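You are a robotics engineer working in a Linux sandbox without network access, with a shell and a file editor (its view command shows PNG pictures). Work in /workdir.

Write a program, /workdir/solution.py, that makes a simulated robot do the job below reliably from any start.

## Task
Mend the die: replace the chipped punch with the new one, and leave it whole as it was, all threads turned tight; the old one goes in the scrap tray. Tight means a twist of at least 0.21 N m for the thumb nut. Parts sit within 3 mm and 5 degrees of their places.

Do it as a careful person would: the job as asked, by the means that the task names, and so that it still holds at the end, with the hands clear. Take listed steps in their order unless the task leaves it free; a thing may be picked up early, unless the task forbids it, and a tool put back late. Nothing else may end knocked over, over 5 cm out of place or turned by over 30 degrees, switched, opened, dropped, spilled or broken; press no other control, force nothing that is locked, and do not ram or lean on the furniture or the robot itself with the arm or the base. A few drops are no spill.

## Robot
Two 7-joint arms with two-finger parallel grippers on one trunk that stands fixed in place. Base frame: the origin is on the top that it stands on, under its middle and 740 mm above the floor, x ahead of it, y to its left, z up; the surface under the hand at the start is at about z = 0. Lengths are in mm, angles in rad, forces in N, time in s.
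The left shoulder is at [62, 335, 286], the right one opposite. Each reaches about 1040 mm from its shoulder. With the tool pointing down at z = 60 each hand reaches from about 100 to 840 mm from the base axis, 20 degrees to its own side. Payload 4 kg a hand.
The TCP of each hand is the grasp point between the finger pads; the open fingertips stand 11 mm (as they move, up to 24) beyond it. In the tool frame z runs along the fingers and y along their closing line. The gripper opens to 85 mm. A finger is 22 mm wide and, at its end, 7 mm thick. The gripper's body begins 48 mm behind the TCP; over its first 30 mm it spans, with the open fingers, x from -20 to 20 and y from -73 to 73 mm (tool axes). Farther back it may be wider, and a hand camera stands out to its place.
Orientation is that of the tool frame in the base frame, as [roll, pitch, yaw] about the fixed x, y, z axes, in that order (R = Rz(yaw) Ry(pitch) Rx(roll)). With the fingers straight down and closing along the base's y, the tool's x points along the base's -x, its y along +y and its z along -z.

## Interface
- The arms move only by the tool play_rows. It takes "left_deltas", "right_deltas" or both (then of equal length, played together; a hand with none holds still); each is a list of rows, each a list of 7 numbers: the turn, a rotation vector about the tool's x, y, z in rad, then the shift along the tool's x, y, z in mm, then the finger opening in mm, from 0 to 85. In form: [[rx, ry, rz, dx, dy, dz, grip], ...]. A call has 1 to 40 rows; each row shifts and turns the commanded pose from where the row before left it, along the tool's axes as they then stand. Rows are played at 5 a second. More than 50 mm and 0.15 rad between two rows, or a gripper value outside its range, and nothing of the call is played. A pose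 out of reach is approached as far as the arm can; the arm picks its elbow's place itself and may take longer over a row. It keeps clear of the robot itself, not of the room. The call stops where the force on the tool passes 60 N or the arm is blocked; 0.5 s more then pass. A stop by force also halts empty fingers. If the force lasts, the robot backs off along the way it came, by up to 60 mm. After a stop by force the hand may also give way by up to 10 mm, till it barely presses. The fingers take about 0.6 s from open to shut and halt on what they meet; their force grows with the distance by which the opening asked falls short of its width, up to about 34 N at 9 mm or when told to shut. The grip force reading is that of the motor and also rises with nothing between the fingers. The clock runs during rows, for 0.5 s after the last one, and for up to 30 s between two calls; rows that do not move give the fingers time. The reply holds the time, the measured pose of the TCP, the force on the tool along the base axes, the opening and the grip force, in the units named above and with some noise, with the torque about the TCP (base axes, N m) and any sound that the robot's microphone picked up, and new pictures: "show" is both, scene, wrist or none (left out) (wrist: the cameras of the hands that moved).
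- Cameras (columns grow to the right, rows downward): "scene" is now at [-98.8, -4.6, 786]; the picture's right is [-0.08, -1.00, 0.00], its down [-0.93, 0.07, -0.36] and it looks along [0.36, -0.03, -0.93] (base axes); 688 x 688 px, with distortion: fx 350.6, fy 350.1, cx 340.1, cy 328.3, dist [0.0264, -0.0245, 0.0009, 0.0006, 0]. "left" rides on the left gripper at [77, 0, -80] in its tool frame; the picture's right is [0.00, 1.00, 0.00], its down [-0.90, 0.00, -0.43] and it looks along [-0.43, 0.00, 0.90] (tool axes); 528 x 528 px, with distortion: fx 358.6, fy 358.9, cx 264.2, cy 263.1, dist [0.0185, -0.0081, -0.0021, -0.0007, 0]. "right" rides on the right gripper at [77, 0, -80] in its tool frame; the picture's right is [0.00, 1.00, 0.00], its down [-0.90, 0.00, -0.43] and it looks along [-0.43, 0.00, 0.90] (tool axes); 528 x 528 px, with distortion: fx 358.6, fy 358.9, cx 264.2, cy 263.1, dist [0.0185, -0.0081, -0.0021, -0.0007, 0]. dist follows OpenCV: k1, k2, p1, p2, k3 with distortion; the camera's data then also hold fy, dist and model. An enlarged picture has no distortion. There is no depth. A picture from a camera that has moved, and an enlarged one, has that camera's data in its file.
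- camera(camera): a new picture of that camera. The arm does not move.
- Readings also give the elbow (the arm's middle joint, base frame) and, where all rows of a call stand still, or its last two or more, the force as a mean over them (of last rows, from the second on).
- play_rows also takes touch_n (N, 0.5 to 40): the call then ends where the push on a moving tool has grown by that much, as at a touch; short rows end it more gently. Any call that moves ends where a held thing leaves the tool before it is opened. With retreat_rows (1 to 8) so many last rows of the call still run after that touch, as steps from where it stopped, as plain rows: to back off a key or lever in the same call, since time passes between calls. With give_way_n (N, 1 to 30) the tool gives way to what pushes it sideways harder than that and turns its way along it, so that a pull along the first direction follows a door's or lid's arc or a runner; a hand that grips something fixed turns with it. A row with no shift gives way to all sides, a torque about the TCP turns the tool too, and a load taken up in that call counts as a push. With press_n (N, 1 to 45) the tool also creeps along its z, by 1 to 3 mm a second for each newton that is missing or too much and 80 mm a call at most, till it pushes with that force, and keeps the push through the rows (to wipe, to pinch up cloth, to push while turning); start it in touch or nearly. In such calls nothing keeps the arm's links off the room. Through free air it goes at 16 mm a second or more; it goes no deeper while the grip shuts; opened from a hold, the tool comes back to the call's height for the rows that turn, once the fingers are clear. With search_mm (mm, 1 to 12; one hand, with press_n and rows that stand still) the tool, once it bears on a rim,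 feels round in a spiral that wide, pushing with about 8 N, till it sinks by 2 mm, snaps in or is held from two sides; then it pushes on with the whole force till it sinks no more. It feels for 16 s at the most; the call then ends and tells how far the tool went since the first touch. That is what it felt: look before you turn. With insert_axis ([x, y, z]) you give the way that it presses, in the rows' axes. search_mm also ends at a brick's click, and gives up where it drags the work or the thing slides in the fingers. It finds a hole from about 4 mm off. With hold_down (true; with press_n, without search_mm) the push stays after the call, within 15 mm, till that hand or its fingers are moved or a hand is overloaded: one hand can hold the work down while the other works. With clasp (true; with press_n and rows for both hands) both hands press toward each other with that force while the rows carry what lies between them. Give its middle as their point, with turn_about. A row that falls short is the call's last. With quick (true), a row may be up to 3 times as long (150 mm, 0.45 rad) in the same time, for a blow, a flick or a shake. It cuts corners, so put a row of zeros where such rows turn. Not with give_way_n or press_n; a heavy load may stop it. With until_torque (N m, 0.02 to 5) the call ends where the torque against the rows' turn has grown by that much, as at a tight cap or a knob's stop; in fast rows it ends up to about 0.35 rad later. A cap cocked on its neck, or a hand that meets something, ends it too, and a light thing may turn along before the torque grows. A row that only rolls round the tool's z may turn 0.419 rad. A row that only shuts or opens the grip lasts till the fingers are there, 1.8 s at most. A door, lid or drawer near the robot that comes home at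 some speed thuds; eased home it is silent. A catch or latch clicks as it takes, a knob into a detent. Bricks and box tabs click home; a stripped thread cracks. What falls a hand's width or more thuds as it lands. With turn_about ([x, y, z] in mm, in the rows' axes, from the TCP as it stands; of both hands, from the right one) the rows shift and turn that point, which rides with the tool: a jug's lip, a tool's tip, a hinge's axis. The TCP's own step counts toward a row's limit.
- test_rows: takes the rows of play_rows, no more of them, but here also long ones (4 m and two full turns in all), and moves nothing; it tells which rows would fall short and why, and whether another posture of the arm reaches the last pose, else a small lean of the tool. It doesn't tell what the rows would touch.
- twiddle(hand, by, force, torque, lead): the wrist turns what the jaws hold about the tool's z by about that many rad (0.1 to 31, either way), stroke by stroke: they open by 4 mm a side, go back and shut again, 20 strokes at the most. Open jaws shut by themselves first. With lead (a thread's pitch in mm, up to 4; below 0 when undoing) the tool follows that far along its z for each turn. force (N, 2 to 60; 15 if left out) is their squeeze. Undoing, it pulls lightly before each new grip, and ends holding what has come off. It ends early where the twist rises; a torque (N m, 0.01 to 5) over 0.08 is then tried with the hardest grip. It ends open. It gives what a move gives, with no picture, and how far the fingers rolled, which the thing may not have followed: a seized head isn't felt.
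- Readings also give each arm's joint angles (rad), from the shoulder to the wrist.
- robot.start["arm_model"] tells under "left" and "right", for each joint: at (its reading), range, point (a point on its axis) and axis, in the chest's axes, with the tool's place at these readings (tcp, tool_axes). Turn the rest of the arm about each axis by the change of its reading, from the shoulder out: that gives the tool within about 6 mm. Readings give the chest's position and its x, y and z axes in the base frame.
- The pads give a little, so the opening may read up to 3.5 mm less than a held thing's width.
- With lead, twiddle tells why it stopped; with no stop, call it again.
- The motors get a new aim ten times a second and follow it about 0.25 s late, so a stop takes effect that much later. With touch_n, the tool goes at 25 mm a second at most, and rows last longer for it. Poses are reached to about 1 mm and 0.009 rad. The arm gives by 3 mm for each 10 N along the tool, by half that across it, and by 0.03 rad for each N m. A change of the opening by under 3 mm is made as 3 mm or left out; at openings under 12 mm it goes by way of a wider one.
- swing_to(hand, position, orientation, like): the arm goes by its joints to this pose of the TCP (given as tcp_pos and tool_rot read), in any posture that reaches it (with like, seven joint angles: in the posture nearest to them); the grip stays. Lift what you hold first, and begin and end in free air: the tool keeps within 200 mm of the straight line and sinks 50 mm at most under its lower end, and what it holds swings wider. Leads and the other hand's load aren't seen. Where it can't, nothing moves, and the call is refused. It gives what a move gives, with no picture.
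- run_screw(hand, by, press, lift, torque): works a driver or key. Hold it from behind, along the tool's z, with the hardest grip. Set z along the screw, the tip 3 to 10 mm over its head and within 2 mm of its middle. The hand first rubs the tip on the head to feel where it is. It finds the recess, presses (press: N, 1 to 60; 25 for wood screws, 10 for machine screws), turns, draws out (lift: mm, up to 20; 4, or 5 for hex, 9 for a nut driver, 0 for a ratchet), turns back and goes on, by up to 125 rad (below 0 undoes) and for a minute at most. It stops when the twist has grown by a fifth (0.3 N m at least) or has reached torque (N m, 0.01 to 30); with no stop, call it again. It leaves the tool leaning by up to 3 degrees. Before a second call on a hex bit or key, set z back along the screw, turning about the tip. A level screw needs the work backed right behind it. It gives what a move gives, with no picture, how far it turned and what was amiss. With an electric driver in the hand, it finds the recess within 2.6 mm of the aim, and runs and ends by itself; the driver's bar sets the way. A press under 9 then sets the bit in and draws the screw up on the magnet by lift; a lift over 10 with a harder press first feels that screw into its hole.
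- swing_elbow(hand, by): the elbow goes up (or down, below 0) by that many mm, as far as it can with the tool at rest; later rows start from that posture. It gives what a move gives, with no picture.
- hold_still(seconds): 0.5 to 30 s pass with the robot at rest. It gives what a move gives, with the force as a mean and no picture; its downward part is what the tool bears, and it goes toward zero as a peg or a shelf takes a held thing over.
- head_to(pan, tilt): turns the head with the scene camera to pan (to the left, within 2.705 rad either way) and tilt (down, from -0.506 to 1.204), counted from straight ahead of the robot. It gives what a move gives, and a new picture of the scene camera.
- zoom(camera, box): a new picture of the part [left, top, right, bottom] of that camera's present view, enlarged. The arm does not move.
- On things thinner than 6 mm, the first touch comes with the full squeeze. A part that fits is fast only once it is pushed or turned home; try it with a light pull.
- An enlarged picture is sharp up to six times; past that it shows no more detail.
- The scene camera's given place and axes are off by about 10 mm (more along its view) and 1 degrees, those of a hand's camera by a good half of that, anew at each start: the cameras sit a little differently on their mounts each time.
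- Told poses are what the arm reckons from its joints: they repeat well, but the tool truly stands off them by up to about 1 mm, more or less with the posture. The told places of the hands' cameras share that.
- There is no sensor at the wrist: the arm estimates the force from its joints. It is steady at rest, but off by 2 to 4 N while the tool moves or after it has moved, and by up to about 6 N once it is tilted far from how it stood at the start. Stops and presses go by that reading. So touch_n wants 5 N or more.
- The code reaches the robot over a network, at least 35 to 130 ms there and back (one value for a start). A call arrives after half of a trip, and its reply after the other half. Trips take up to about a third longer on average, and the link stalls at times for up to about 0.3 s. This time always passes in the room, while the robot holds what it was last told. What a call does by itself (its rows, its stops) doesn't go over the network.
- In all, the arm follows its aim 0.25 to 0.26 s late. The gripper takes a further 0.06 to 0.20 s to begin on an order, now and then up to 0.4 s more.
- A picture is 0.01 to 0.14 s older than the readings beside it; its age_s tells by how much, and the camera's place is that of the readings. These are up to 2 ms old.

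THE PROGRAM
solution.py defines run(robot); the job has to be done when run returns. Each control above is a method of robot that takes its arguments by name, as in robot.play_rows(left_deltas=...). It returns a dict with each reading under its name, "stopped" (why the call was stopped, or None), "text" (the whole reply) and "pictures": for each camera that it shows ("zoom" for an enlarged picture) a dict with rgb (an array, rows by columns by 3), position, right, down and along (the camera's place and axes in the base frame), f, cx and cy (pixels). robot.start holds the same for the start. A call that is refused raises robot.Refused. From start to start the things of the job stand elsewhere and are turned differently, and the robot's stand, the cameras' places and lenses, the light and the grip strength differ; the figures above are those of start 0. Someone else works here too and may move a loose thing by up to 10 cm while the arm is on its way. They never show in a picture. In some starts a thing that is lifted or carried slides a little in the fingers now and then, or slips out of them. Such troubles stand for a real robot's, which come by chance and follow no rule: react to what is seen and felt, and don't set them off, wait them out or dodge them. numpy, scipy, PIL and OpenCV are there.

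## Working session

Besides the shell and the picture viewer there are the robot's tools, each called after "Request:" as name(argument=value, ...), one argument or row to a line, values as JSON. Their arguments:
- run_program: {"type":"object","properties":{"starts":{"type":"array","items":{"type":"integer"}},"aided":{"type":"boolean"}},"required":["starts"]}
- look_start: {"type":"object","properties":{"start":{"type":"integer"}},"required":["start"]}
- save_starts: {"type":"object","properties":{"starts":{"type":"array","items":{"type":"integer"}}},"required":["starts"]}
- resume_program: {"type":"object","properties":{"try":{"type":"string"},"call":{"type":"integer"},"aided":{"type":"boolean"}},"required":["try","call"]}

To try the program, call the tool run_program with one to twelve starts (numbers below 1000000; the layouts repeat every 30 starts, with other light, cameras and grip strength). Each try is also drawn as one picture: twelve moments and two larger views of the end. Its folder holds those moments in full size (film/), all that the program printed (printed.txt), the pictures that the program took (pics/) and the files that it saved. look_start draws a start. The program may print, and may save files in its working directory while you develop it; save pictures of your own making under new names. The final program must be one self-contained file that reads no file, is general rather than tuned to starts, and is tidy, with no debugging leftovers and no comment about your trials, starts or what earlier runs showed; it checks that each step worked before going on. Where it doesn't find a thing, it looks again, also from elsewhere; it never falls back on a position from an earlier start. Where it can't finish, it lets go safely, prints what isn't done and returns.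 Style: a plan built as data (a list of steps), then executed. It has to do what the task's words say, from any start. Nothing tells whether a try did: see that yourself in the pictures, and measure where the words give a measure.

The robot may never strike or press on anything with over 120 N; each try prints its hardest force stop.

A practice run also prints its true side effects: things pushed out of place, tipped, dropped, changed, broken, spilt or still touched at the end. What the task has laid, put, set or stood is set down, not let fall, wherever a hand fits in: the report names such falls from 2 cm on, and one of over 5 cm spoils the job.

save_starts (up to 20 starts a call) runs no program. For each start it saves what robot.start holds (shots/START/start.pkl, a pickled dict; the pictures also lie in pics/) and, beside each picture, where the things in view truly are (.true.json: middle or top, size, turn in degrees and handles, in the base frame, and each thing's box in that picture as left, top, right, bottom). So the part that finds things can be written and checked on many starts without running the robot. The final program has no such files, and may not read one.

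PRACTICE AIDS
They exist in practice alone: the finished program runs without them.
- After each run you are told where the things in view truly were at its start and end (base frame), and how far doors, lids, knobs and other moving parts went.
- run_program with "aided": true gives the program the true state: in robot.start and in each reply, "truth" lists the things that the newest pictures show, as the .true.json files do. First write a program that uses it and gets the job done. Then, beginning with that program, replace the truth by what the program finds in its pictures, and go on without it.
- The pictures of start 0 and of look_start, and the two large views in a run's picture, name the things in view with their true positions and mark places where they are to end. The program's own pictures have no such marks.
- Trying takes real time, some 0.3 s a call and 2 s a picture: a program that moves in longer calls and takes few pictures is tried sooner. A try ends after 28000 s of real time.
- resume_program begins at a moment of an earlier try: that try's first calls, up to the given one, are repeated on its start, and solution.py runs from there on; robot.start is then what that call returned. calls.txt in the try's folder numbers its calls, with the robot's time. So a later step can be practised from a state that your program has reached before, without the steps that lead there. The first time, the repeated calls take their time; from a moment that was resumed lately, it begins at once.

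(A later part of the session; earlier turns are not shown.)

```bash
cd /workdir; cat /tmp/all0.txt | cut -c1-200; ls runs/017_start46 runs/017_start52; tail -5 runs/017_start46/printed.txt; cat runs/017_start46/calls.txt | cut -c1-200; tail -20 runs/017_start46/log.txt | cut -c1-200
```

```text
1 ok [] t 1230 real 156 {'zoom': 139, 'swing': 81, 'test': 55, 'play': 438} [] []
0 ok [] t 1275 real 181 {'zoom': 139, 'swing': 99, 'test': 56, 'play': 432} [] []
2 ok [] t 1496 real 137 {'zoom': 165, 'swing': 104, 'test': 52, 'play': 650} [] []
3 ok [] t 1238 real 110 {'zoom': 139, 'swing': 85, 'test': 56, 'play': 435} [] []
4 ok [] t 1260 real 65 {'zoom': 139, 'swing': 100, 'test': 56, 'play': 433} [] []
5 ok [] t 1313 real 69 {'zoom': 149, 'swing': 86, 'test': 52, 'play': 516} [] []
6 ok [] t 1269 real 68 {'zoom': 139, 'swing': 103, 'test': 56, 'play': 431} [] []
7 ok [] t 1436 real 69 {'zoom': 164, 'swing': 72, 'test': 54, 'play': 641} [] []
8 ok [] t 1267 real 73 {'zoom': 139, 'play': 436, 'swing': 100, 'test': 56} [] []
9 ok [] t 1252 real 74 {'zoom': 139, 'swing': 82, 'test': 54, 'play': 445} [] []
10 ok [] t 1200 real 75 {'zoom': 139, 'swing': 65, 'test': 54, 'play': 447} [] []
11 ok [] t 1273 real 73 {'zoom': 139, 'swing': 104, 'test': 56, 'play': 433} [] []
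12 ok [] t 1231 real 75 {'zoom': 139, 'swing': 81, 'test': 58, 'play': 437} [] []
13 ok [] t 1289 real 71 {'zoom': 139, 'swing': 116, 'test': 56, 'play': 431} [] []
15 ok [] t 1194 real 75 {'zoom': 139, 'swing': 71, 'test': 56, 'play': 424} [] []
14 ok [] t 1389 real 78 {'zoom': 164, 'swing': 100, 'test': 49, 'play': 578} [(676, 'LOADHIT new punch rack')] []
16 ok [] t 1272 real 76 {'zoom': 148, 'swing': 72, 'test': 54, 'play': 500} [(727, 'blocked first nut')] []
17 ok [] t 1275 real 78 {'zoom': 145, 'swing': 85, 'test': 55, 'play': 481} [] []
18 ok [] t 1280 real 72 {'zoom': 139, 'swing': 104, 'test': 56, 'play': 429} [] []
19 ok [] t 1309 real 74 {'zoom': 153, 'swing': 69, 'test': 47, 'play': 561} [(648, 'touch die')] []
20 ok [] t 1212 real 76 {'zoom': 139, 'swing': 74, 'test': 54, 'play': 421} [] []
21 ok [] t 1252 real 70 {'zoom': 139, 'swing': 98, 'test': 56, 'play': 431} [] []
23 ok [] t 1461 real 73 {'zoom': 158, 'swing': 109, 'test': 54, 'play': 596} [] []
22 ok [] t 1333 real 77 {'zoom': 155, 'swing': 78, 'test': 54, 'play': 553} [] []
24 ok [] t 1181 real 68 {'zoom': 139, 'swing': 72, 'test': 54, 'play': 431} [] []
25 ok [] t 1288 real 68 {'zoom': 146, 'swing': 90, 'test': 52, 'play': 495} [] []
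26 ok [] t 1332 real 78 {'zoom': 155, 'swing': 68, 'test': 47, 'play': 571} [] []
27 ok [] t 1325 real 75 {'zoom': 154, 'swing': 75, 'test': 54, 'play': 545} [] []
28 ok [] t 1267 real 78 {'zoom': 146, 'swing': 82, 'test': 54, 'play': 497} [] []
29 ok [] t 1269 real 78 {'zoom': 148, 'swing': 72, 'test': 53, 'play': 505} [] []
runs/017_start46:
calls.txt
film
film.png
log.txt
pics
printed.txt
rec.pkl
solution.py

runs/017_start52:
calls.txt
film
film.png
log.txt
pics
printed.txt
rec.pkl
solution.py
[0 t0] look round
1 1.6 s head_to
2 1.8 s zoom
3 10.1 s swing_to
4 13.3 s swing_to
5 16.6 s swing_to
6 16.7 s test_rows
7 21.0 s swing_to
8 25.2 s swing_to
9 25.4 s test_rows
10 25.5 s zoom
## look round
1 t1.6 R2 head_to [look_round]   
2 t1.6 R3 zoom [view<look_round] scene [0, 0, 688, 688]  
3 t10.1 R33 swing_to [swing<travel<travel<rest] r [330.4, -586.3, 373.6] rot [3.1, 0.02, -2.62] F [1.3, 0.4, -0.1] tz 0.17 gap 85.1 gf 0.0  
4 t13.3 R35 swing_to [swing<travel<travel<rest] r [198.9, -656.0, 375.9] rot [3.14, 0.05, -2.1] F [-0.3, 0.3, 0.6] tz -0.02 gap 85.1 gf 0.0  
5 t16.6 R38 swing_to [swing<travel<travel<rest] r [62.1, -665.1, 385.8] rot [-3.14, 0.0, -1.57] F [1.2, -0.9, 0.9] tz 0.24 gap 85.1 gf 0.1  
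6 t16.6 R38 test_rows [accepts<travel<travel<rest] every row is in reach  
7 t21.0 R41 swing_to [swing<travel<travel<rest] l [394.1, 42.4, 402.4] rot [-3.14, 0.0, -1.93] F [-0.8, -2.7, 2.2] tz -0.24 gap 85.1 gf 0.0  
8 t25.2 R44 swing_to [swing<travel<travel<rest] l [316.6, 122.4, 386.2] rot [-3.14, -0.0, -0.7] F [0.7, -1.7, 0.7] tz -0.04 gap 85.1 gf 0.0  
9 t25.2 R44 test_rows [accepts<travel<travel<rest] every row is in reach  
10 t25.2 R45 zoom [view<survey<look_round] scene [0, 0, 688, 688]  
```

```bash
cd /workdir; wc -l src/*; free -m; cat src/a_base.py src/b_vision.py
```

```text
  322 src/a_base.py
  292 src/b_vision.py
  173 src/c_bench.py
  373 src/d_arm.py
  228 src/e_shop.py
  404 src/f_job.py
 1792 total
               total        used        free      shared  buff/cache   available
Mem:            3984         368        3547          13         300        3616
Swap:              0           0           0
"""Mend a die: swap its chipped punch for the new one and put it together again.

The things of the job are modelled as stacks of simple solids.  The same models are matched to
the pictures, tell what hides what, and are the obstacles round which the arms' paths are planned.
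Lengths are in mm, angles in rad, and poses are 4 x 4 matrices in the base frame.
"""
import itertools
from collections import Counter
from dataclasses import dataclass

import cv2
import numpy as np
from numpy.linalg import inv, norm
from scipy.spatial.transform import Rotation


class Mishap(Exception):
    """Something did not go as planned; the step may be tried again."""


class NoWay(Mishap):
    """An arm cannot get where it should."""


# --------------------------------------------------------------------------------------- poses

EAST, NORTH, UP = np.eye(3)
DOWNWARD = np.column_stack([NORTH, EAST, -UP])      # a tool that points down, at heading 0
HEADINGS = np.arange(24) * np.pi / 12


def turn(vector):
    """The rotation matrices of rotation vectors."""
    vector = np.array(vector, float)
    return Rotation.from_rotvec(vector.reshape(-1, 3)).as_matrix().reshape(vector.shape + (3,))


def turn_of(axes):
    """The rotation vectors of rotation matrices."""
    return Rotation.from_matrix(np.array(axes).reshape(-1, 3, 3)).as_rotvec().reshape(axes.shape[:-1])


def pose(position=(0, 0, 0), axes=np.eye(3)):
    position = np.asarray(position, float)
    result = np.zeros(np.broadcast_shapes(position.shape[:-1], axes.shape[:-2]) + (4, 4))
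    result[..., :3, :3], result[..., :3, 3], result[..., 3, 3] = axes, position, 1
    return result


def spun(angle, axis=UP):
    return pose(axes=turn(np.multiply.outer(angle, axis)))


def pointing(headings, lean=0.):
    """The axes of a tool that points down but for a lean about its closing line."""
    return turn(np.multiply.outer(headings, UP)) @ DOWNWARD @ turn(np.multiply.outer(lean, NORTH))


def raised(frame, height):
    return pose(np.multiply.outer(height, UP)) @ frame


def placed(frame, points):
    """Points given in a frame, as seen from outside it."""
    return points @ np.swapaxes(frame[..., :3, :3], -1, -2) + frame[..., None, :3, 3]


def nudge(frame, change):
    """The motion that shifts and turns by the six numbers of change, in the axes of frame."""
    return frame @ pose(change[..., :3], turn(change[..., 3:])) @ inv(frame)


def unit(vectors):
    return vectors / np.maximum(norm(vectors, axis=-1, keepdims=True), 1e-9)


def bearing(vectors):
    return np.arctan2(vectors[..., 1], vectors[..., 0])


def heading(frame):
    """The bearing of a frame's y axis: a tool's closing line, or the way across a plate."""
    return bearing(frame[..., :3, 1])


def wrapped(angle, period=2 * np.pi):
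    return (angle + period / 2) % period - period / 2


def grid(*axes):
    return np.stack(np.meshgrid(*axes, indexing='ij'), -1).reshape(-1, len(axes))


def ranked(options, costs):
    """The options whose cost is finite, the cheapest first."""
    return options[np.argsort(costs, kind='stable')[:np.isfinite(costs).sum()]]


# -------------------------------------------------------------------------------------- things

@dataclass(frozen=True)
class Solid:
    """An upright box, or a cylinder where it has no width, in the frame of its thing."""
    length: float
    width: float
    bottom: float
    top: float
    colour: str = ''        # of its top face; a solid without one is not looked for
    x: float = 0
    y: float = 0
    bevel: float = 0        # by this much the top face is smaller all round
    holes: tuple = ()       # (x, diameter) of each hole in the top face
    flanks: bool = False    # the outline of a cylinder's side is looked for as well

    @property
    def thick(self):
        """Whether it is more than an outline."""
        return self.top - self.bottom > 1

    def distance(self, points):
        x, y = np.abs(points[..., 0] - self.x), np.abs(points[..., 1] - self.y)
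        z = np.maximum(self.bottom - points[..., 2], points[..., 2] - self.top)
        if self.width:
            beyond = np.stack([x - self.length / 2, y - self.width / 2, z])
        else:
            beyond = np.stack([np.hypot(x, y) - self.length / 2, z])
        return norm(np.maximum(beyond, 0), axis=0) + np.minimum(beyond.max(0), 0)

    def crosses(self, points, eye):
        """Whether the solid stands between each point and the eye."""
        start = points - [self.x, self.y, (self.top + self.bottom) / 2]
        way = eye - points + 1e-9
        half = np.array([self.length, self.width or self.length, self.top - self.bottom]) / 2
        ends = np.stack([(-half - start) / way, (half - start) / way])
        enter, leave = np.maximum(ends.min(0).max(-1), 0), np.minimum(ends.max(0).min(-1), 1)
        if self.width:
            return enter < leave
        nearest = -(start * way)[:, :2].sum(-1) / (way * way)[:, :2].sum(-1)
        passing = start + np.clip(nearest, enter, leave)[:, None] * way
        return (enter < leave) & (norm(passing[:, :2], axis=-1) < half[0])

    def patch(self, up):
        """Points on the side that is turned up, well within its edges."""
        if self.width:
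            points = grid(np.linspace(-.44, .44, 9) * self.length, np.linspace(-.37, .37, 4) * self.width, [0])
        elif up[2] > .7:
            points = .3 * self.length * circle(0)[::3]
        else:
            return self.length / 2 * unit(up * (1, 1, 0)) + np.linspace(self.bottom + 3, self.top - 3, 7)[:, None] * UP
        for x, diameter in self.holes:
            points = points[norm(points - x * EAST, axis=-1) > diameter / 2 + 4]
        return points + (self.x, self.y, self.top)

    def contours(self, eye):
        """Its edges, each as points, their tangents, a point on the inner side and a colour."""
        centre = np.array([self.x, self.y, self.top])
        a, b = self.length / 2 - self.bevel, self.width / 2 - self.bevel
        if self.width:
            for along, across, reach, offset in ((EAST, NORTH, a, b), (NORTH, EAST, b, a)) if eye[2] > self.top else ():
                steps = np.linspace(5 - reach, reach - 5, int(np.clip(reach / 2.5, 4, 32)))[:, None]
                for side in (-offset, offset):
                    yield centre + steps * along + side * across, along, centre, self.colour
        else:
            radial = circle(a)
            yield centre + a * radial, np.cross(UP, radial), centre - UP, self.colour
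        for x, diameter in self.holes:
            radial, middle = circle(diameter / 2), centre + x * EAST
            yield middle + diameter / 2 * radial, np.cross(UP, radial), middle + diameter * radial, self.colour
        if self.flanks:
            axis = centre - np.arange(2, self.top - self.bottom - 1, 1.5)[:, None] * UP
            side = unit(np.cross(UP, eye - centre)) * self.length / 2
            for sign in (-1, 1):
                yield axis + sign * side, UP, axis, 'other'
            radial, foot = circle(self.length / 2), centre + (self.bottom - self.top) * UP
            yield foot + self.length / 2 * radial, np.cross(UP, radial), foot + 3 * UP, 'other'


def circle(radius):
    angles = np.linspace(0, 2 * np.pi, int(np.clip(4 * radius, 20, 48)), endpoint=False)
    return np.column_stack([np.cos(angles), np.sin(angles), 0 * angles])


def rod(diameter, bottom, top, colour='', **details):
    return Solid(diameter, 0, bottom, top, colour, **details)


POST_X, PITCH, THREAD = 52, 1.25, 7.5       # the posts' places; their thread's pitch and length
NUT_HOME = 98                               # the height of a nut's foot when it is screwed down
POST_HOLES = ((-POST_X, 14.5), (POST_X, 14.5))
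DIE = (Solid(160, 96, 0, 20, 'dark', bevel=.4), Solid(126, 40, 20, 60),
       Solid(136, 44, 60, 70, 'steel', holes=((0, 11.2),)),
       *(rod(14, 70, 84, 'steel', x=x, bevel=.9) for x in (-22, 22)),
       *(rod(13, 70, 93, x=x) for x in (-POST_X, POST_X)),
       *(rod(8, 93, 115, 'steel', x=x, bevel=.9) for x in (-POST_X, POST_X)))
BACKING_PLATE = (Solid(136, 44, 0, 18, 'blue', holes=POST_HOLES),)
SHANK_PLATE = (Solid(136, 44, 0, 10, 'black', holes=POST_HOLES), rod(18, 10, 36.7, 'steel', bevel=.4))
NUT = (rod(30, 0, 15, 'gold', bevel=.9, holes=((0, 8.7),)),)
PUNCH_STEM = (rod(9, 11, 30, flanks=True), rod(5, 0, 11, flanks=True))
NEW_PUNCH = (rod(14, 30, 44, 'gold', bevel=.9, flanks=True), *PUNCH_STEM)
OLD_PUNCH = (rod(14, 30, 44, 'red', flanks=True), *PUNCH_STEM)
TRAY_FLOOR = 4
TRAY = (Solid(130, 100, 25.9, 26, 'red'), Solid(130, 100, 2.4, 2.5, 'red'), Solid(130, 100, 0, TRAY_FLOOR),
        *(Solid(130, 5, 0, 26, y=y) for y in (-47.5, 47.5)), *(Solid(5, 100, 0, 26, x=x) for x in (-62.5, 62.5)))
RACK = (Solid(70, 34, 0, 44, 'white', holes=((-18.5, 10), (18.5, 10))), Solid(104, 16, 0, 3))
LEAFLET = (Solid(420, 297, -4, 0, 'other'), Solid(420, 230, -50, 0, y=-33))
MAST = (rod(94, 0, 46), rod(50, 46, 88), Solid(177, 46, 86, 118, x=-6.5), rod(72, 86, 118, x=-68))
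POLE, POLE_FOOT = (rod(38, 0, 720),), pose((5, 0, 102), turn(-.248 * NORTH))
COLUMN = (rod(96, 0, 230), rod(112, 230, 345))

UPRIGHT = np.eye(4)
LEAFLET_STANDING = pose((0, 0, 132.5), turn(1.1 * EAST))
PUNCH_LYING = pose((0, 0, 2.5), turn(1.44 * NORTH))
NUT_ON_RIM = pose((0, 0, 14.7), turn(np.pi / 2 * NORTH))


class Thing:
    """Solids with a pose.  A thing may ride on a carrier: the die, the tray or an arm."""

    def __init__(self, name, solids, where=None, postures=(UPRIGHT,), doubt=0):
        self.name, self.solids, self.body = name, solids, solids[0]
        self.postures = postures        # the ways in which it can rest on a level top
        self.doubt = doubt              # how far it may be from where it is thought to be
        self.carrier, self.found = None, where is not None
        self.local = where if self.found else postures[0]
        self.extent = max(norm([abs(s.x) + s.length / 2, abs(s.y) + (s.width or s.length) / 2,
                                max(s.top, -s.bottom)]) for s in solids)

    @property
    def known(self):
        return self.found and (self.carrier is None or self.carrier.known)

    @property
    def pose(self):
        return self.local if self.carrier is None else self.carrier.pose @ self.local

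    @pose.setter
    def pose(self, where):
        self.local = where if self.carrier is None else inv(self.carrier.pose) @ where

    @property
    def centre(self):
        """The middle of its first solid, by which it is gripped."""
        return placed(self.pose, np.array([[0, 0, (self.body.top + self.body.bottom) / 2]]))[0]

    @property
    def upright(self):
        return self.pose[2, 2] > .7

    @property
    def breadth(self):
        return self.body.width or self.body.length

    @property
    def round(self):
        """Whether it is the same however it is turned about the vertical."""
        return self.upright and not self.body.width

    def hand_over(self, carrier):
        where, self.carrier = self.pose, carrier
        self.pose = where

    def lose(self):
        self.hand_over(None)
        self.found = False

    def distance(self, points, within=100):
        local = placed(inv(self.pose), points)
        near = (local ** 2).sum(-1) < (self.extent + within) ** 2
        result, local = np.full(near.shape, float(within)), local[near]
        result[near] = np.min([solid.distance(local) for solid in self.solids if solid.thick], axis=0)
        return result

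    def hides(self, points, eye):
        back = inv(self.pose)
        points, eye = placed(back, points), placed(back, eye[None])[0]
        return np.any([solid.crosses(points, eye) for solid in self.solids if solid.thick], axis=0)


class Part(Thing):
    """A thing that the hands move.

    Its seat is where it comes to rest when it is put on the die, in the die's frame, and its entry
    is how far above that it is still clear of the die.
    """

    def __init__(self, name, solids, seat, entry, postures=(UPRIGHT,)):
        super().__init__(name, solids, postures=postures)
        self.seat, self.entry = pose(seat), entry
        self.opening = self.breadth + 13

    def grasps(self, lean, headings=HEADINGS):
        """The poses of a tool that grips it with this lean, with the fingertips just above its foot."""
        if self.body.width:
            headings = heading(self.pose) + np.array([0, np.pi])
        elif not self.upright:
            headings = bearing(self.pose[:3, 2]) + np.array([-np.pi / 2, np.pi / 2])
        height = self.body.top - self.body.bottom if self.upright else 14
        depth, sine = height / 2 - (2.1 if self.body.width else 1.6), np.sin(lean)
        depth = min(depth, (depth - (11 - 10 * abs(sine)) * abs(sine)) / np.cos(lean))
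        return pose(self.centre, pointing(headings, lean)) @ pose((10 * sine, 0, depth - fingertip(self.breadth)))

    def grasp_like(self, tool, lean=0.):
        """Its grasp with this lean whose heading is nearest to that of the tool."""
        grasps = self.grasps(lean, heading(tool)[None])
        return grasps[np.argmin(np.abs(wrapped(heading(grasps) - heading(tool))))]

    def turnings(self, where):
        """The poses that are as good as this one."""
        return where @ spun(HEADINGS[::2]) if where[2, 2] > .7 and not self.body.width else where[None]

    def balls(self):
        """Balls in its own frame that roughly fill it."""
        if self.body.width:
            return np.array([(x, y, 9, 11) for x in np.linspace(-60, 60, 7) for y in (-13, 13)])
        if self.body.flanks:
            return np.array([(0, 0, z, 6) for z in (6, 17, 28, 38)])
        return np.column_stack([8 * circle(0)[::4] + 7.5 * UP, np.full(5, 7.5)])


def fingertip(gap):
    """How far the fingertips stand beyond the TCP at this opening."""
    return np.interp(gap, [0, 14, 30, 44, 60, 85], [24.3, 24.4, 23.8, 22.2, 19.3, 11])


# -------------------------------------------------------------------------------------- vision

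ROOM = (-400, 800), (-800, 800)         # the ranges of x and y in which things are looked for
COLOURS = ('mat', 'other', 'gold', 'red', 'blue', 'dark', 'black', 'steel', 'white')
COARSE, FINE = (3, 2, 1.2, .8, .8), (1.2, .8, .8)       # how far edges are looked for, round by round


def colour_bits(rgb):
    """For each pixel, one bit for each of COLOURS that it may pass for."""
    hue, sat, val = cv2.split(cv2.cvtColor(rgb / 255, cv2.COLOR_RGB2HSV))
    green = (hue > 125) & (hue < 185) & (sat > .35) & (val > .08)
    bluish = (hue > 185) & (hue < 290)
    tests = dict(mat=green, other=~green,
                 gold=(hue > 25) & (hue < 65) & (sat > np.minimum(.34, 1.2 - val)) & (val > .15),
                 red=((hue > 335) | (hue < 18)) & (sat > .45) & (val > .12),
                 blue=(hue > 190) & (hue < 235) & (sat > .68) & (val > .12),
                 dark=(sat < .35) & (val < .62) | bluish & (sat > .2) | (val < .08),
                 steel=sat < .35, white=(sat < .34) & (val > .45))
    tests['black'] = tests['dark'] & ~tests['blue']
    return sum(tests[name].astype(np.uint16) << bit for bit, name in enumerate(COLOURS))


def camera_pose(picture):
    axes = np.column_stack([picture['right'], picture['down'], picture['along']])
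    return pose(picture['position'], turn(turn_of(axes)))


class Camera:
    """One of the robot's cameras, with what is known of the error in its told place."""

    def __init__(self, name, picture, doubt, arm=None):
        self.name, self.doubt, self.arm = name, doubt, arm
        self.focus, self.middle = picture['f'], np.array([picture['cx'], picture['cy']])
        self.size = len(picture['rgb'])
        self.mount = inv(arm.pose) @ camera_pose(picture) if arm else camera_pose(picture)
        self.correction, self.calibrated = np.eye(4), False

    @property
    def pose(self):
        return (self.arm.pose @ self.mount if self.arm else self.mount) @ self.correction

    def box(self, point, radius):
        """The part of the picture that shows a ball round this point."""
        x, y, depth = placed(inv(self.pose), point[None])[0]
        half = np.clip(radius * self.focus / max(depth, 1), self.size / 12, self.size / 2)
        middle = np.clip(self.middle + self.focus * np.array([x, y]) / max(depth, 1), half, self.size - half)
        corner = (middle - half).astype(int)
        return [*corner.tolist(), *(corner + int(2 * half)).tolist()]

    def adopt(self, view, doubt):
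        """Take over the error that was found in the place of this view."""
        self.correction, self.doubt, self.calibrated = inv(view.told) @ view.pose, doubt, True
        view.doubt = doubt


class View:
    """An undistorted picture, the place of its camera, and which of its pixels the robot leaves clear."""

    def __init__(self, picture, camera, balls):
        self.told, self.doubt = camera_pose(picture), camera.doubt
        self.pose = self.told @ camera.correction
        self.focus, self.middle = picture['f'], np.array([picture['cx'], picture['cy']])
        self.rgb = cv2.GaussianBlur(picture['rgb'].astype(np.float32), (0, 0), .8)
        self.bits = colour_bits(self.rgb)
        self.clear = self.clear_of(balls)

    def clear_of(self, balls):
        height, width = self.bits.shape
        pixels = grid(np.arange(1.5, height, 4), np.arange(1.5, width, 4))[:, ::-1]
        rays = unit(np.column_stack([(pixels - self.middle) / self.focus, np.ones(len(pixels))]))
        centres = placed(inv(self.pose), balls[:, :3])
        tangents = (centres ** 2).sum(-1) - balls[:, 3] ** 2
        ahead = (tangents > 400) & (centres[:, 2] > 0)
        missed = (rays @ centres[ahead].T < np.sqrt(tangents[ahead])).all(-1)
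        clear = cv2.resize(missed.reshape(len(np.arange(1.5, height, 4)), -1).astype(np.uint8), (width, height)) > 0
        clear[:2] = clear[-2:] = clear[:, :2] = clear[:, -2:] = False
        return clear

    @property
    def eye(self):
        return self.pose[:3, 3]

    def project(self, points):
        local = placed(inv(self.pose), points)
        return local[..., :2] * (self.focus / np.maximum(local[..., 2:], 1)) + self.middle

    def pixel_size(self, point):
        return max((point - self.eye) @ self.pose[:3, 2], 20) / self.focus

    def lookup(self, points):
        """The pixels that show these points, as an index, and whether those are in clear view."""
        pixels = np.clip(self.project(points) + .5, 0, np.array(self.bits.shape[::-1]) - 1).astype(int)
        index = pixels[..., 1], pixels[..., 0]
        return index, self.clear[index]

    def shows(self, points, colour):
        index, clear = self.lookup(points)
        return clear & (self.bits[index] >> COLOURS.index(colour) & 1 > 0)

    def sees(self, points, things=()):
        """Whether each point is in the picture with neither the robot nor a thing before it."""
        seen = self.lookup(points)[1]
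        for thing in things:
            if seen.any():
                seen[seen] = ~thing.hides(points[seen], self.eye)
        return seen


@dataclass
class Marks:
    """Points on the edges of things, with normals that point outward, square to the line of sight."""
    points: np.ndarray
    normals: np.ndarray
    colours: np.ndarray

    @classmethod
    def of(cls, things, eye):
        found = [(np.zeros((0, 3)), np.zeros((0, 3)), np.zeros(0, int))]
        for thing in things:
            local_eye = placed(inv(thing.pose), eye[None])[0]
            for solid in thing.solids:
                for points, tangents, inner, colour in solid.contours(local_eye) if solid.colour or solid.flanks else ():
                    normals = unit(np.cross(tangents, points - local_eye))
                    normals *= np.sign((normals * (points - inner)).sum(-1, keepdims=True))
                    if colour:
                        found.append((placed(thing.pose, points), normals @ thing.pose[:3, :3].T,
                                      np.full(len(points), COLOURS.index(colour))))
        return cls(*map(np.concatenate, zip(*found)))

    def __getitem__(self, chosen):
        return Marks(self.points[chosen], self.normals[chosen], self.colours[chosen])

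    def __len__(self):
        return len(self.points)

    def seen_in(self, view, things):
        return self[view.sees(self.points + .5 * self.normals + 1.5 * unit(view.eye - self.points), things)]

    def contrast(self, view, motions, reach):
        """For each motion of the marks, how well they lie on edges with their colour inside."""
        scores = []
        for some in np.array_split(motions, 1 + len(motions) * len(self) // 100000):
            inner, seen = view.lookup(placed(some, self.points - reach * self.normals))
            outer, seen_too = view.lookup(placed(some, self.points + reach * self.normals))
            colour = (view.bits[inner] >> self.colours & 1) * (1 - (view.bits[outer] >> self.colours & 1))
            step = np.minimum(np.abs(view.rgb[inner] - view.rgb[outer]).sum(-1) / 60, 1)
            scores.append(((colour + step) * (seen & seen_too)).mean(-1))
        return np.concatenate(scores)

    def offsets(self, view, reach):
        """How far along its normal the picture has an edge near each mark, and how clear that is."""
        pixel = view.pixel_size(self.points.mean(0))
        reach, spacing = max(reach, 2 * pixel), max(reach / 16, pixel / 2)
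        steps = np.arange(-round(reach / spacing) - 2, round(reach / spacing) + 3) * spacing
        pixels = view.project(self.points[:, None] + steps[:, None] * self.normals[:, None])
        profile = cv2.remap(view.rgb, pixels.astype(np.float32), None, cv2.INTER_LINEAR, None, cv2.BORDER_REPLICATE)
        slope, steps = norm(profile[:, 2:] - profile[:, :-2], axis=-1) * pixel / spacing, steps[1:-1]
        before, middle, after = slope[:, :-2], slope[:, 1:-1], slope[:, 2:]
        merit = np.sqrt(middle) * (middle >= before) * (middle > after) * np.exp(-(steps[1:-1] / reach) ** 2)
        best = np.arange(len(self)), merit.argmax(-1)
        shift = (after - before)[best] / np.maximum(2 * (2 * middle - before - after)[best], 1e-6)
        clearness = np.clip((middle[best] - 3) / 12, 0, 1) * (merit[best] > 0)
        return steps[1:-1][best[1]] + np.clip(shift, -.5, .5) * spacing, clearness


def leverage(marks, frame):
    """How far each mark moves along its normal for each of the six ways in which frame may move."""
    normals = marks.normals @ frame[:3, :3]
    return np.hstack([normals, np.cross(placed(inv(frame), marks.points), normals)])


def search(view, things, others, frame, spans):
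    """Move things[0], with the rest riding on it, to its best match within spans in the axes of frame."""
    marks = Marks.of(things, view.eye).seen_in(view, things + others)
    if len(marks) < 12:
        return
    marks = marks[::1 + len(marks) // 160]
    arm = norm(marks.points - frame[:3, 3], axis=-1).mean()
    step = max(1.2, view.pixel_size(frame[:3, 3]), max(spans[:3]) / 9)
    counts = np.ceil(np.multiply(spans, [1, 1, 1, arm, arm, arm]) / step).astype(int)
    changes = grid(*(np.linspace(-span, span, 2 * count + 1) for span, count in zip(spans, counts)))
    motions = nudge(frame, changes)
    remoteness = norm(changes / np.maximum(spans, 1e-9), axis=-1)
    things[0].pose = motions[np.argmax(marks.contrast(view, motions, step) - .03 * remoteness)] @ things[0].pose


def settle(views, things, others, frame, leeway, reaches, camera_leeway=np.zeros(6)):
    """Fit the pose of things[0], and with camera_leeway that of the views, to the edges in the views."""
    leeway = np.maximum(np.r_[leeway, camera_leeway], 1e-6)
    total = np.zeros(12)
    for reach in reaches:
        rows, misses, weights, scales = [], [], [], []
        for view in views:
            marks = Marks.of(things, view.eye).seen_in(view, things + others)
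            if len(marks):
                miss, clearness = marks.offsets(view, reach)
                rows.append(np.hstack([leverage(marks, frame), -leverage(marks, view.pose)]))
                misses.append(miss)
                weights.append(clearness)
                scales.append(np.full(len(marks), max(reach / 3, view.pixel_size(frame[:3, 3]) / 2)))
        if not rows:
            break
        rows, misses, weights, scales = map(np.concatenate, (rows, misses, weights, scales))
        change = np.zeros(12)
        for _ in range(6):
            trust = weights / (scales ** 2 + (misses - rows @ change) ** 2) / 8
            change = np.linalg.solve((rows.T * trust) @ rows + np.diag(leeway ** -2.),
                                     (rows.T * trust) @ misses - total / leeway ** 2)
        total += change
        motion, step = nudge(frame, change[:6]), nudge(np.eye(4), change[6:])
        things[0].pose, frame = motion @ things[0].pose, motion @ frame
        for view in views:
            view.pose = view.pose @ step


def colouring(view, things, others, colour=None):
    """The share of the things' upper faces in view that shows their own colour, or this one."""
    shown = [[]]
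    for thing, solid in ((thing, solid) for thing in things for solid in thing.solids if solid.colour):
        points = placed(thing.pose, solid.patch(thing.pose[2, :3]))
        seen = view.sees(points + unit(view.eye - points), things + others)
        own = 'other' if solid.colour == 'steel' else solid.colour      # steel mirrors whatever is over it
        shown.append(view.shows(points[seen], colour or own))
    return np.concatenate(shown).sum() / max(sum(map(len, shown)), 3)


def agreement(view, things, others, colour=None):
    """How well the view bears out the things where they are thought to be, from 0 to 1.

    Edges are judged for each direction in the picture by itself, and the worst one counts.
    """
    marks = Marks.of(things, view.eye).seen_in(view, things + others)
    if len(marks) < 16:
        return 0
    slack = max(.6 + things[0].extent / 120, view.doubt / 6, view.pixel_size(marks.points.mean(0)))
    miss, clearness = marks.offsets(view, 1.5 * slack)
    weights = (marks.normals @ view.pose[:3, :3] @ circle(0)[:10].T) ** 4
    shares = ((np.abs(miss) < slack) & (clearness > .2)) @ weights / np.maximum(weights.sum(0), 2)
    return shares.min() * colouring(view, things, others, colour)


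def fit(view, things, others, spans, leeway, axes=np.eye(3), colour=None):
    """Fit things[0] to the view, from where it is and after a search; tell how well the best fit agrees."""
    thing, before, fits = things[0], things[0].local, []
    for odds, reaches, searching in ((1, COARSE, False), (.95, FINE, False), (.85, COARSE, True)):
        thing.local = before
        if searching:
            search(view, things, others, pose(thing.centre, axes), spans)
        settle([view], [thing], things[1:] + others, pose(thing.centre, axes), leeway, reaches)
        score = agreement(view, things, others, colour)
        fits.append((odds * score, score, thing.local))
    _, score, thing.local = max(fits, key=lambda each: each[0])
    return score


def exposure(view, thing, others):
    """The share of a thing's main outline that the view has a free sight of."""
    outline = Marks.of([Thing(thing.name, thing.solids[:1], thing.pose)], view.eye)
    outline = outline[outline.colours == COLOURS.index(thing.body.colour)]
    return len(outline.seen_in(view, [thing] + others)) / max(len(outline), 1)


def sightings(view, things, others, posture, top, count=6):
    """The likeliest poses of things[0] in this posture, anywhere on the bench's top."""
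    thing, above = things[0], 2000 * UP
    thing.pose = posture
    marks = Marks.of(things, above)
    marks = marks[~np.any([each.hides(marks.points + .5 * marks.normals + 1.5 * UP, above) for each in things], 0)]
    marks = marks[::1 + len(marks) // 100]
    middle = thing.centre + thing.upright * (thing.body.top - thing.body.bottom) / 2 * UP
    step = np.clip(thing.breadth / 12, 2, 14)
    cells = grid(*(np.arange(low, high, step) for low, high in ROOM), middle[2:])
    cells = cells[~view.shows(cells, 'mat')]
    if thing.breadth < 40:
        cells = cells[view.sees(cells, others)]
    ring = cells[:, None] + .33 * thing.breadth * circle(0)[::2]
    cells = cells[view.shows(ring, thing.body.colour).mean(-1) > .35]
    reach = norm(marks.points[:, :2] - middle[:2], axis=-1).max()
    period = 1e-9 if thing.round else np.pi if thing.upright else 2 * np.pi
    motions = (pose(cells)[:, None] @ spun(np.arange(0, period, 1.5 * step / reach)) @ pose(-middle)).reshape(-1, 4, 4)
    foot = marks.points[marks.points[:, 2] < marks.points[:, 2].min() + 15]
    motions = motions[(top.distance(placed(motions, foot[::1 + len(foot) // 6])) < -15).mean(-1) > .6]
    if not len(motions):
        return []
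    motions = motions[np.argsort(-marks[::5].contrast(view, motions, step))[:4000]]
    scores, places, found = marks.contrast(view, motions, step), placed(motions, middle[None])[:, 0], []
    while len(found) < count and scores.max() > .25:
        found.append(motions[scores.argmax()] @ posture)
        scores[norm(places - places[scores.argmax()], axis=-1) < min(thing.breadth / 2, 60)] = 0
    return found
```

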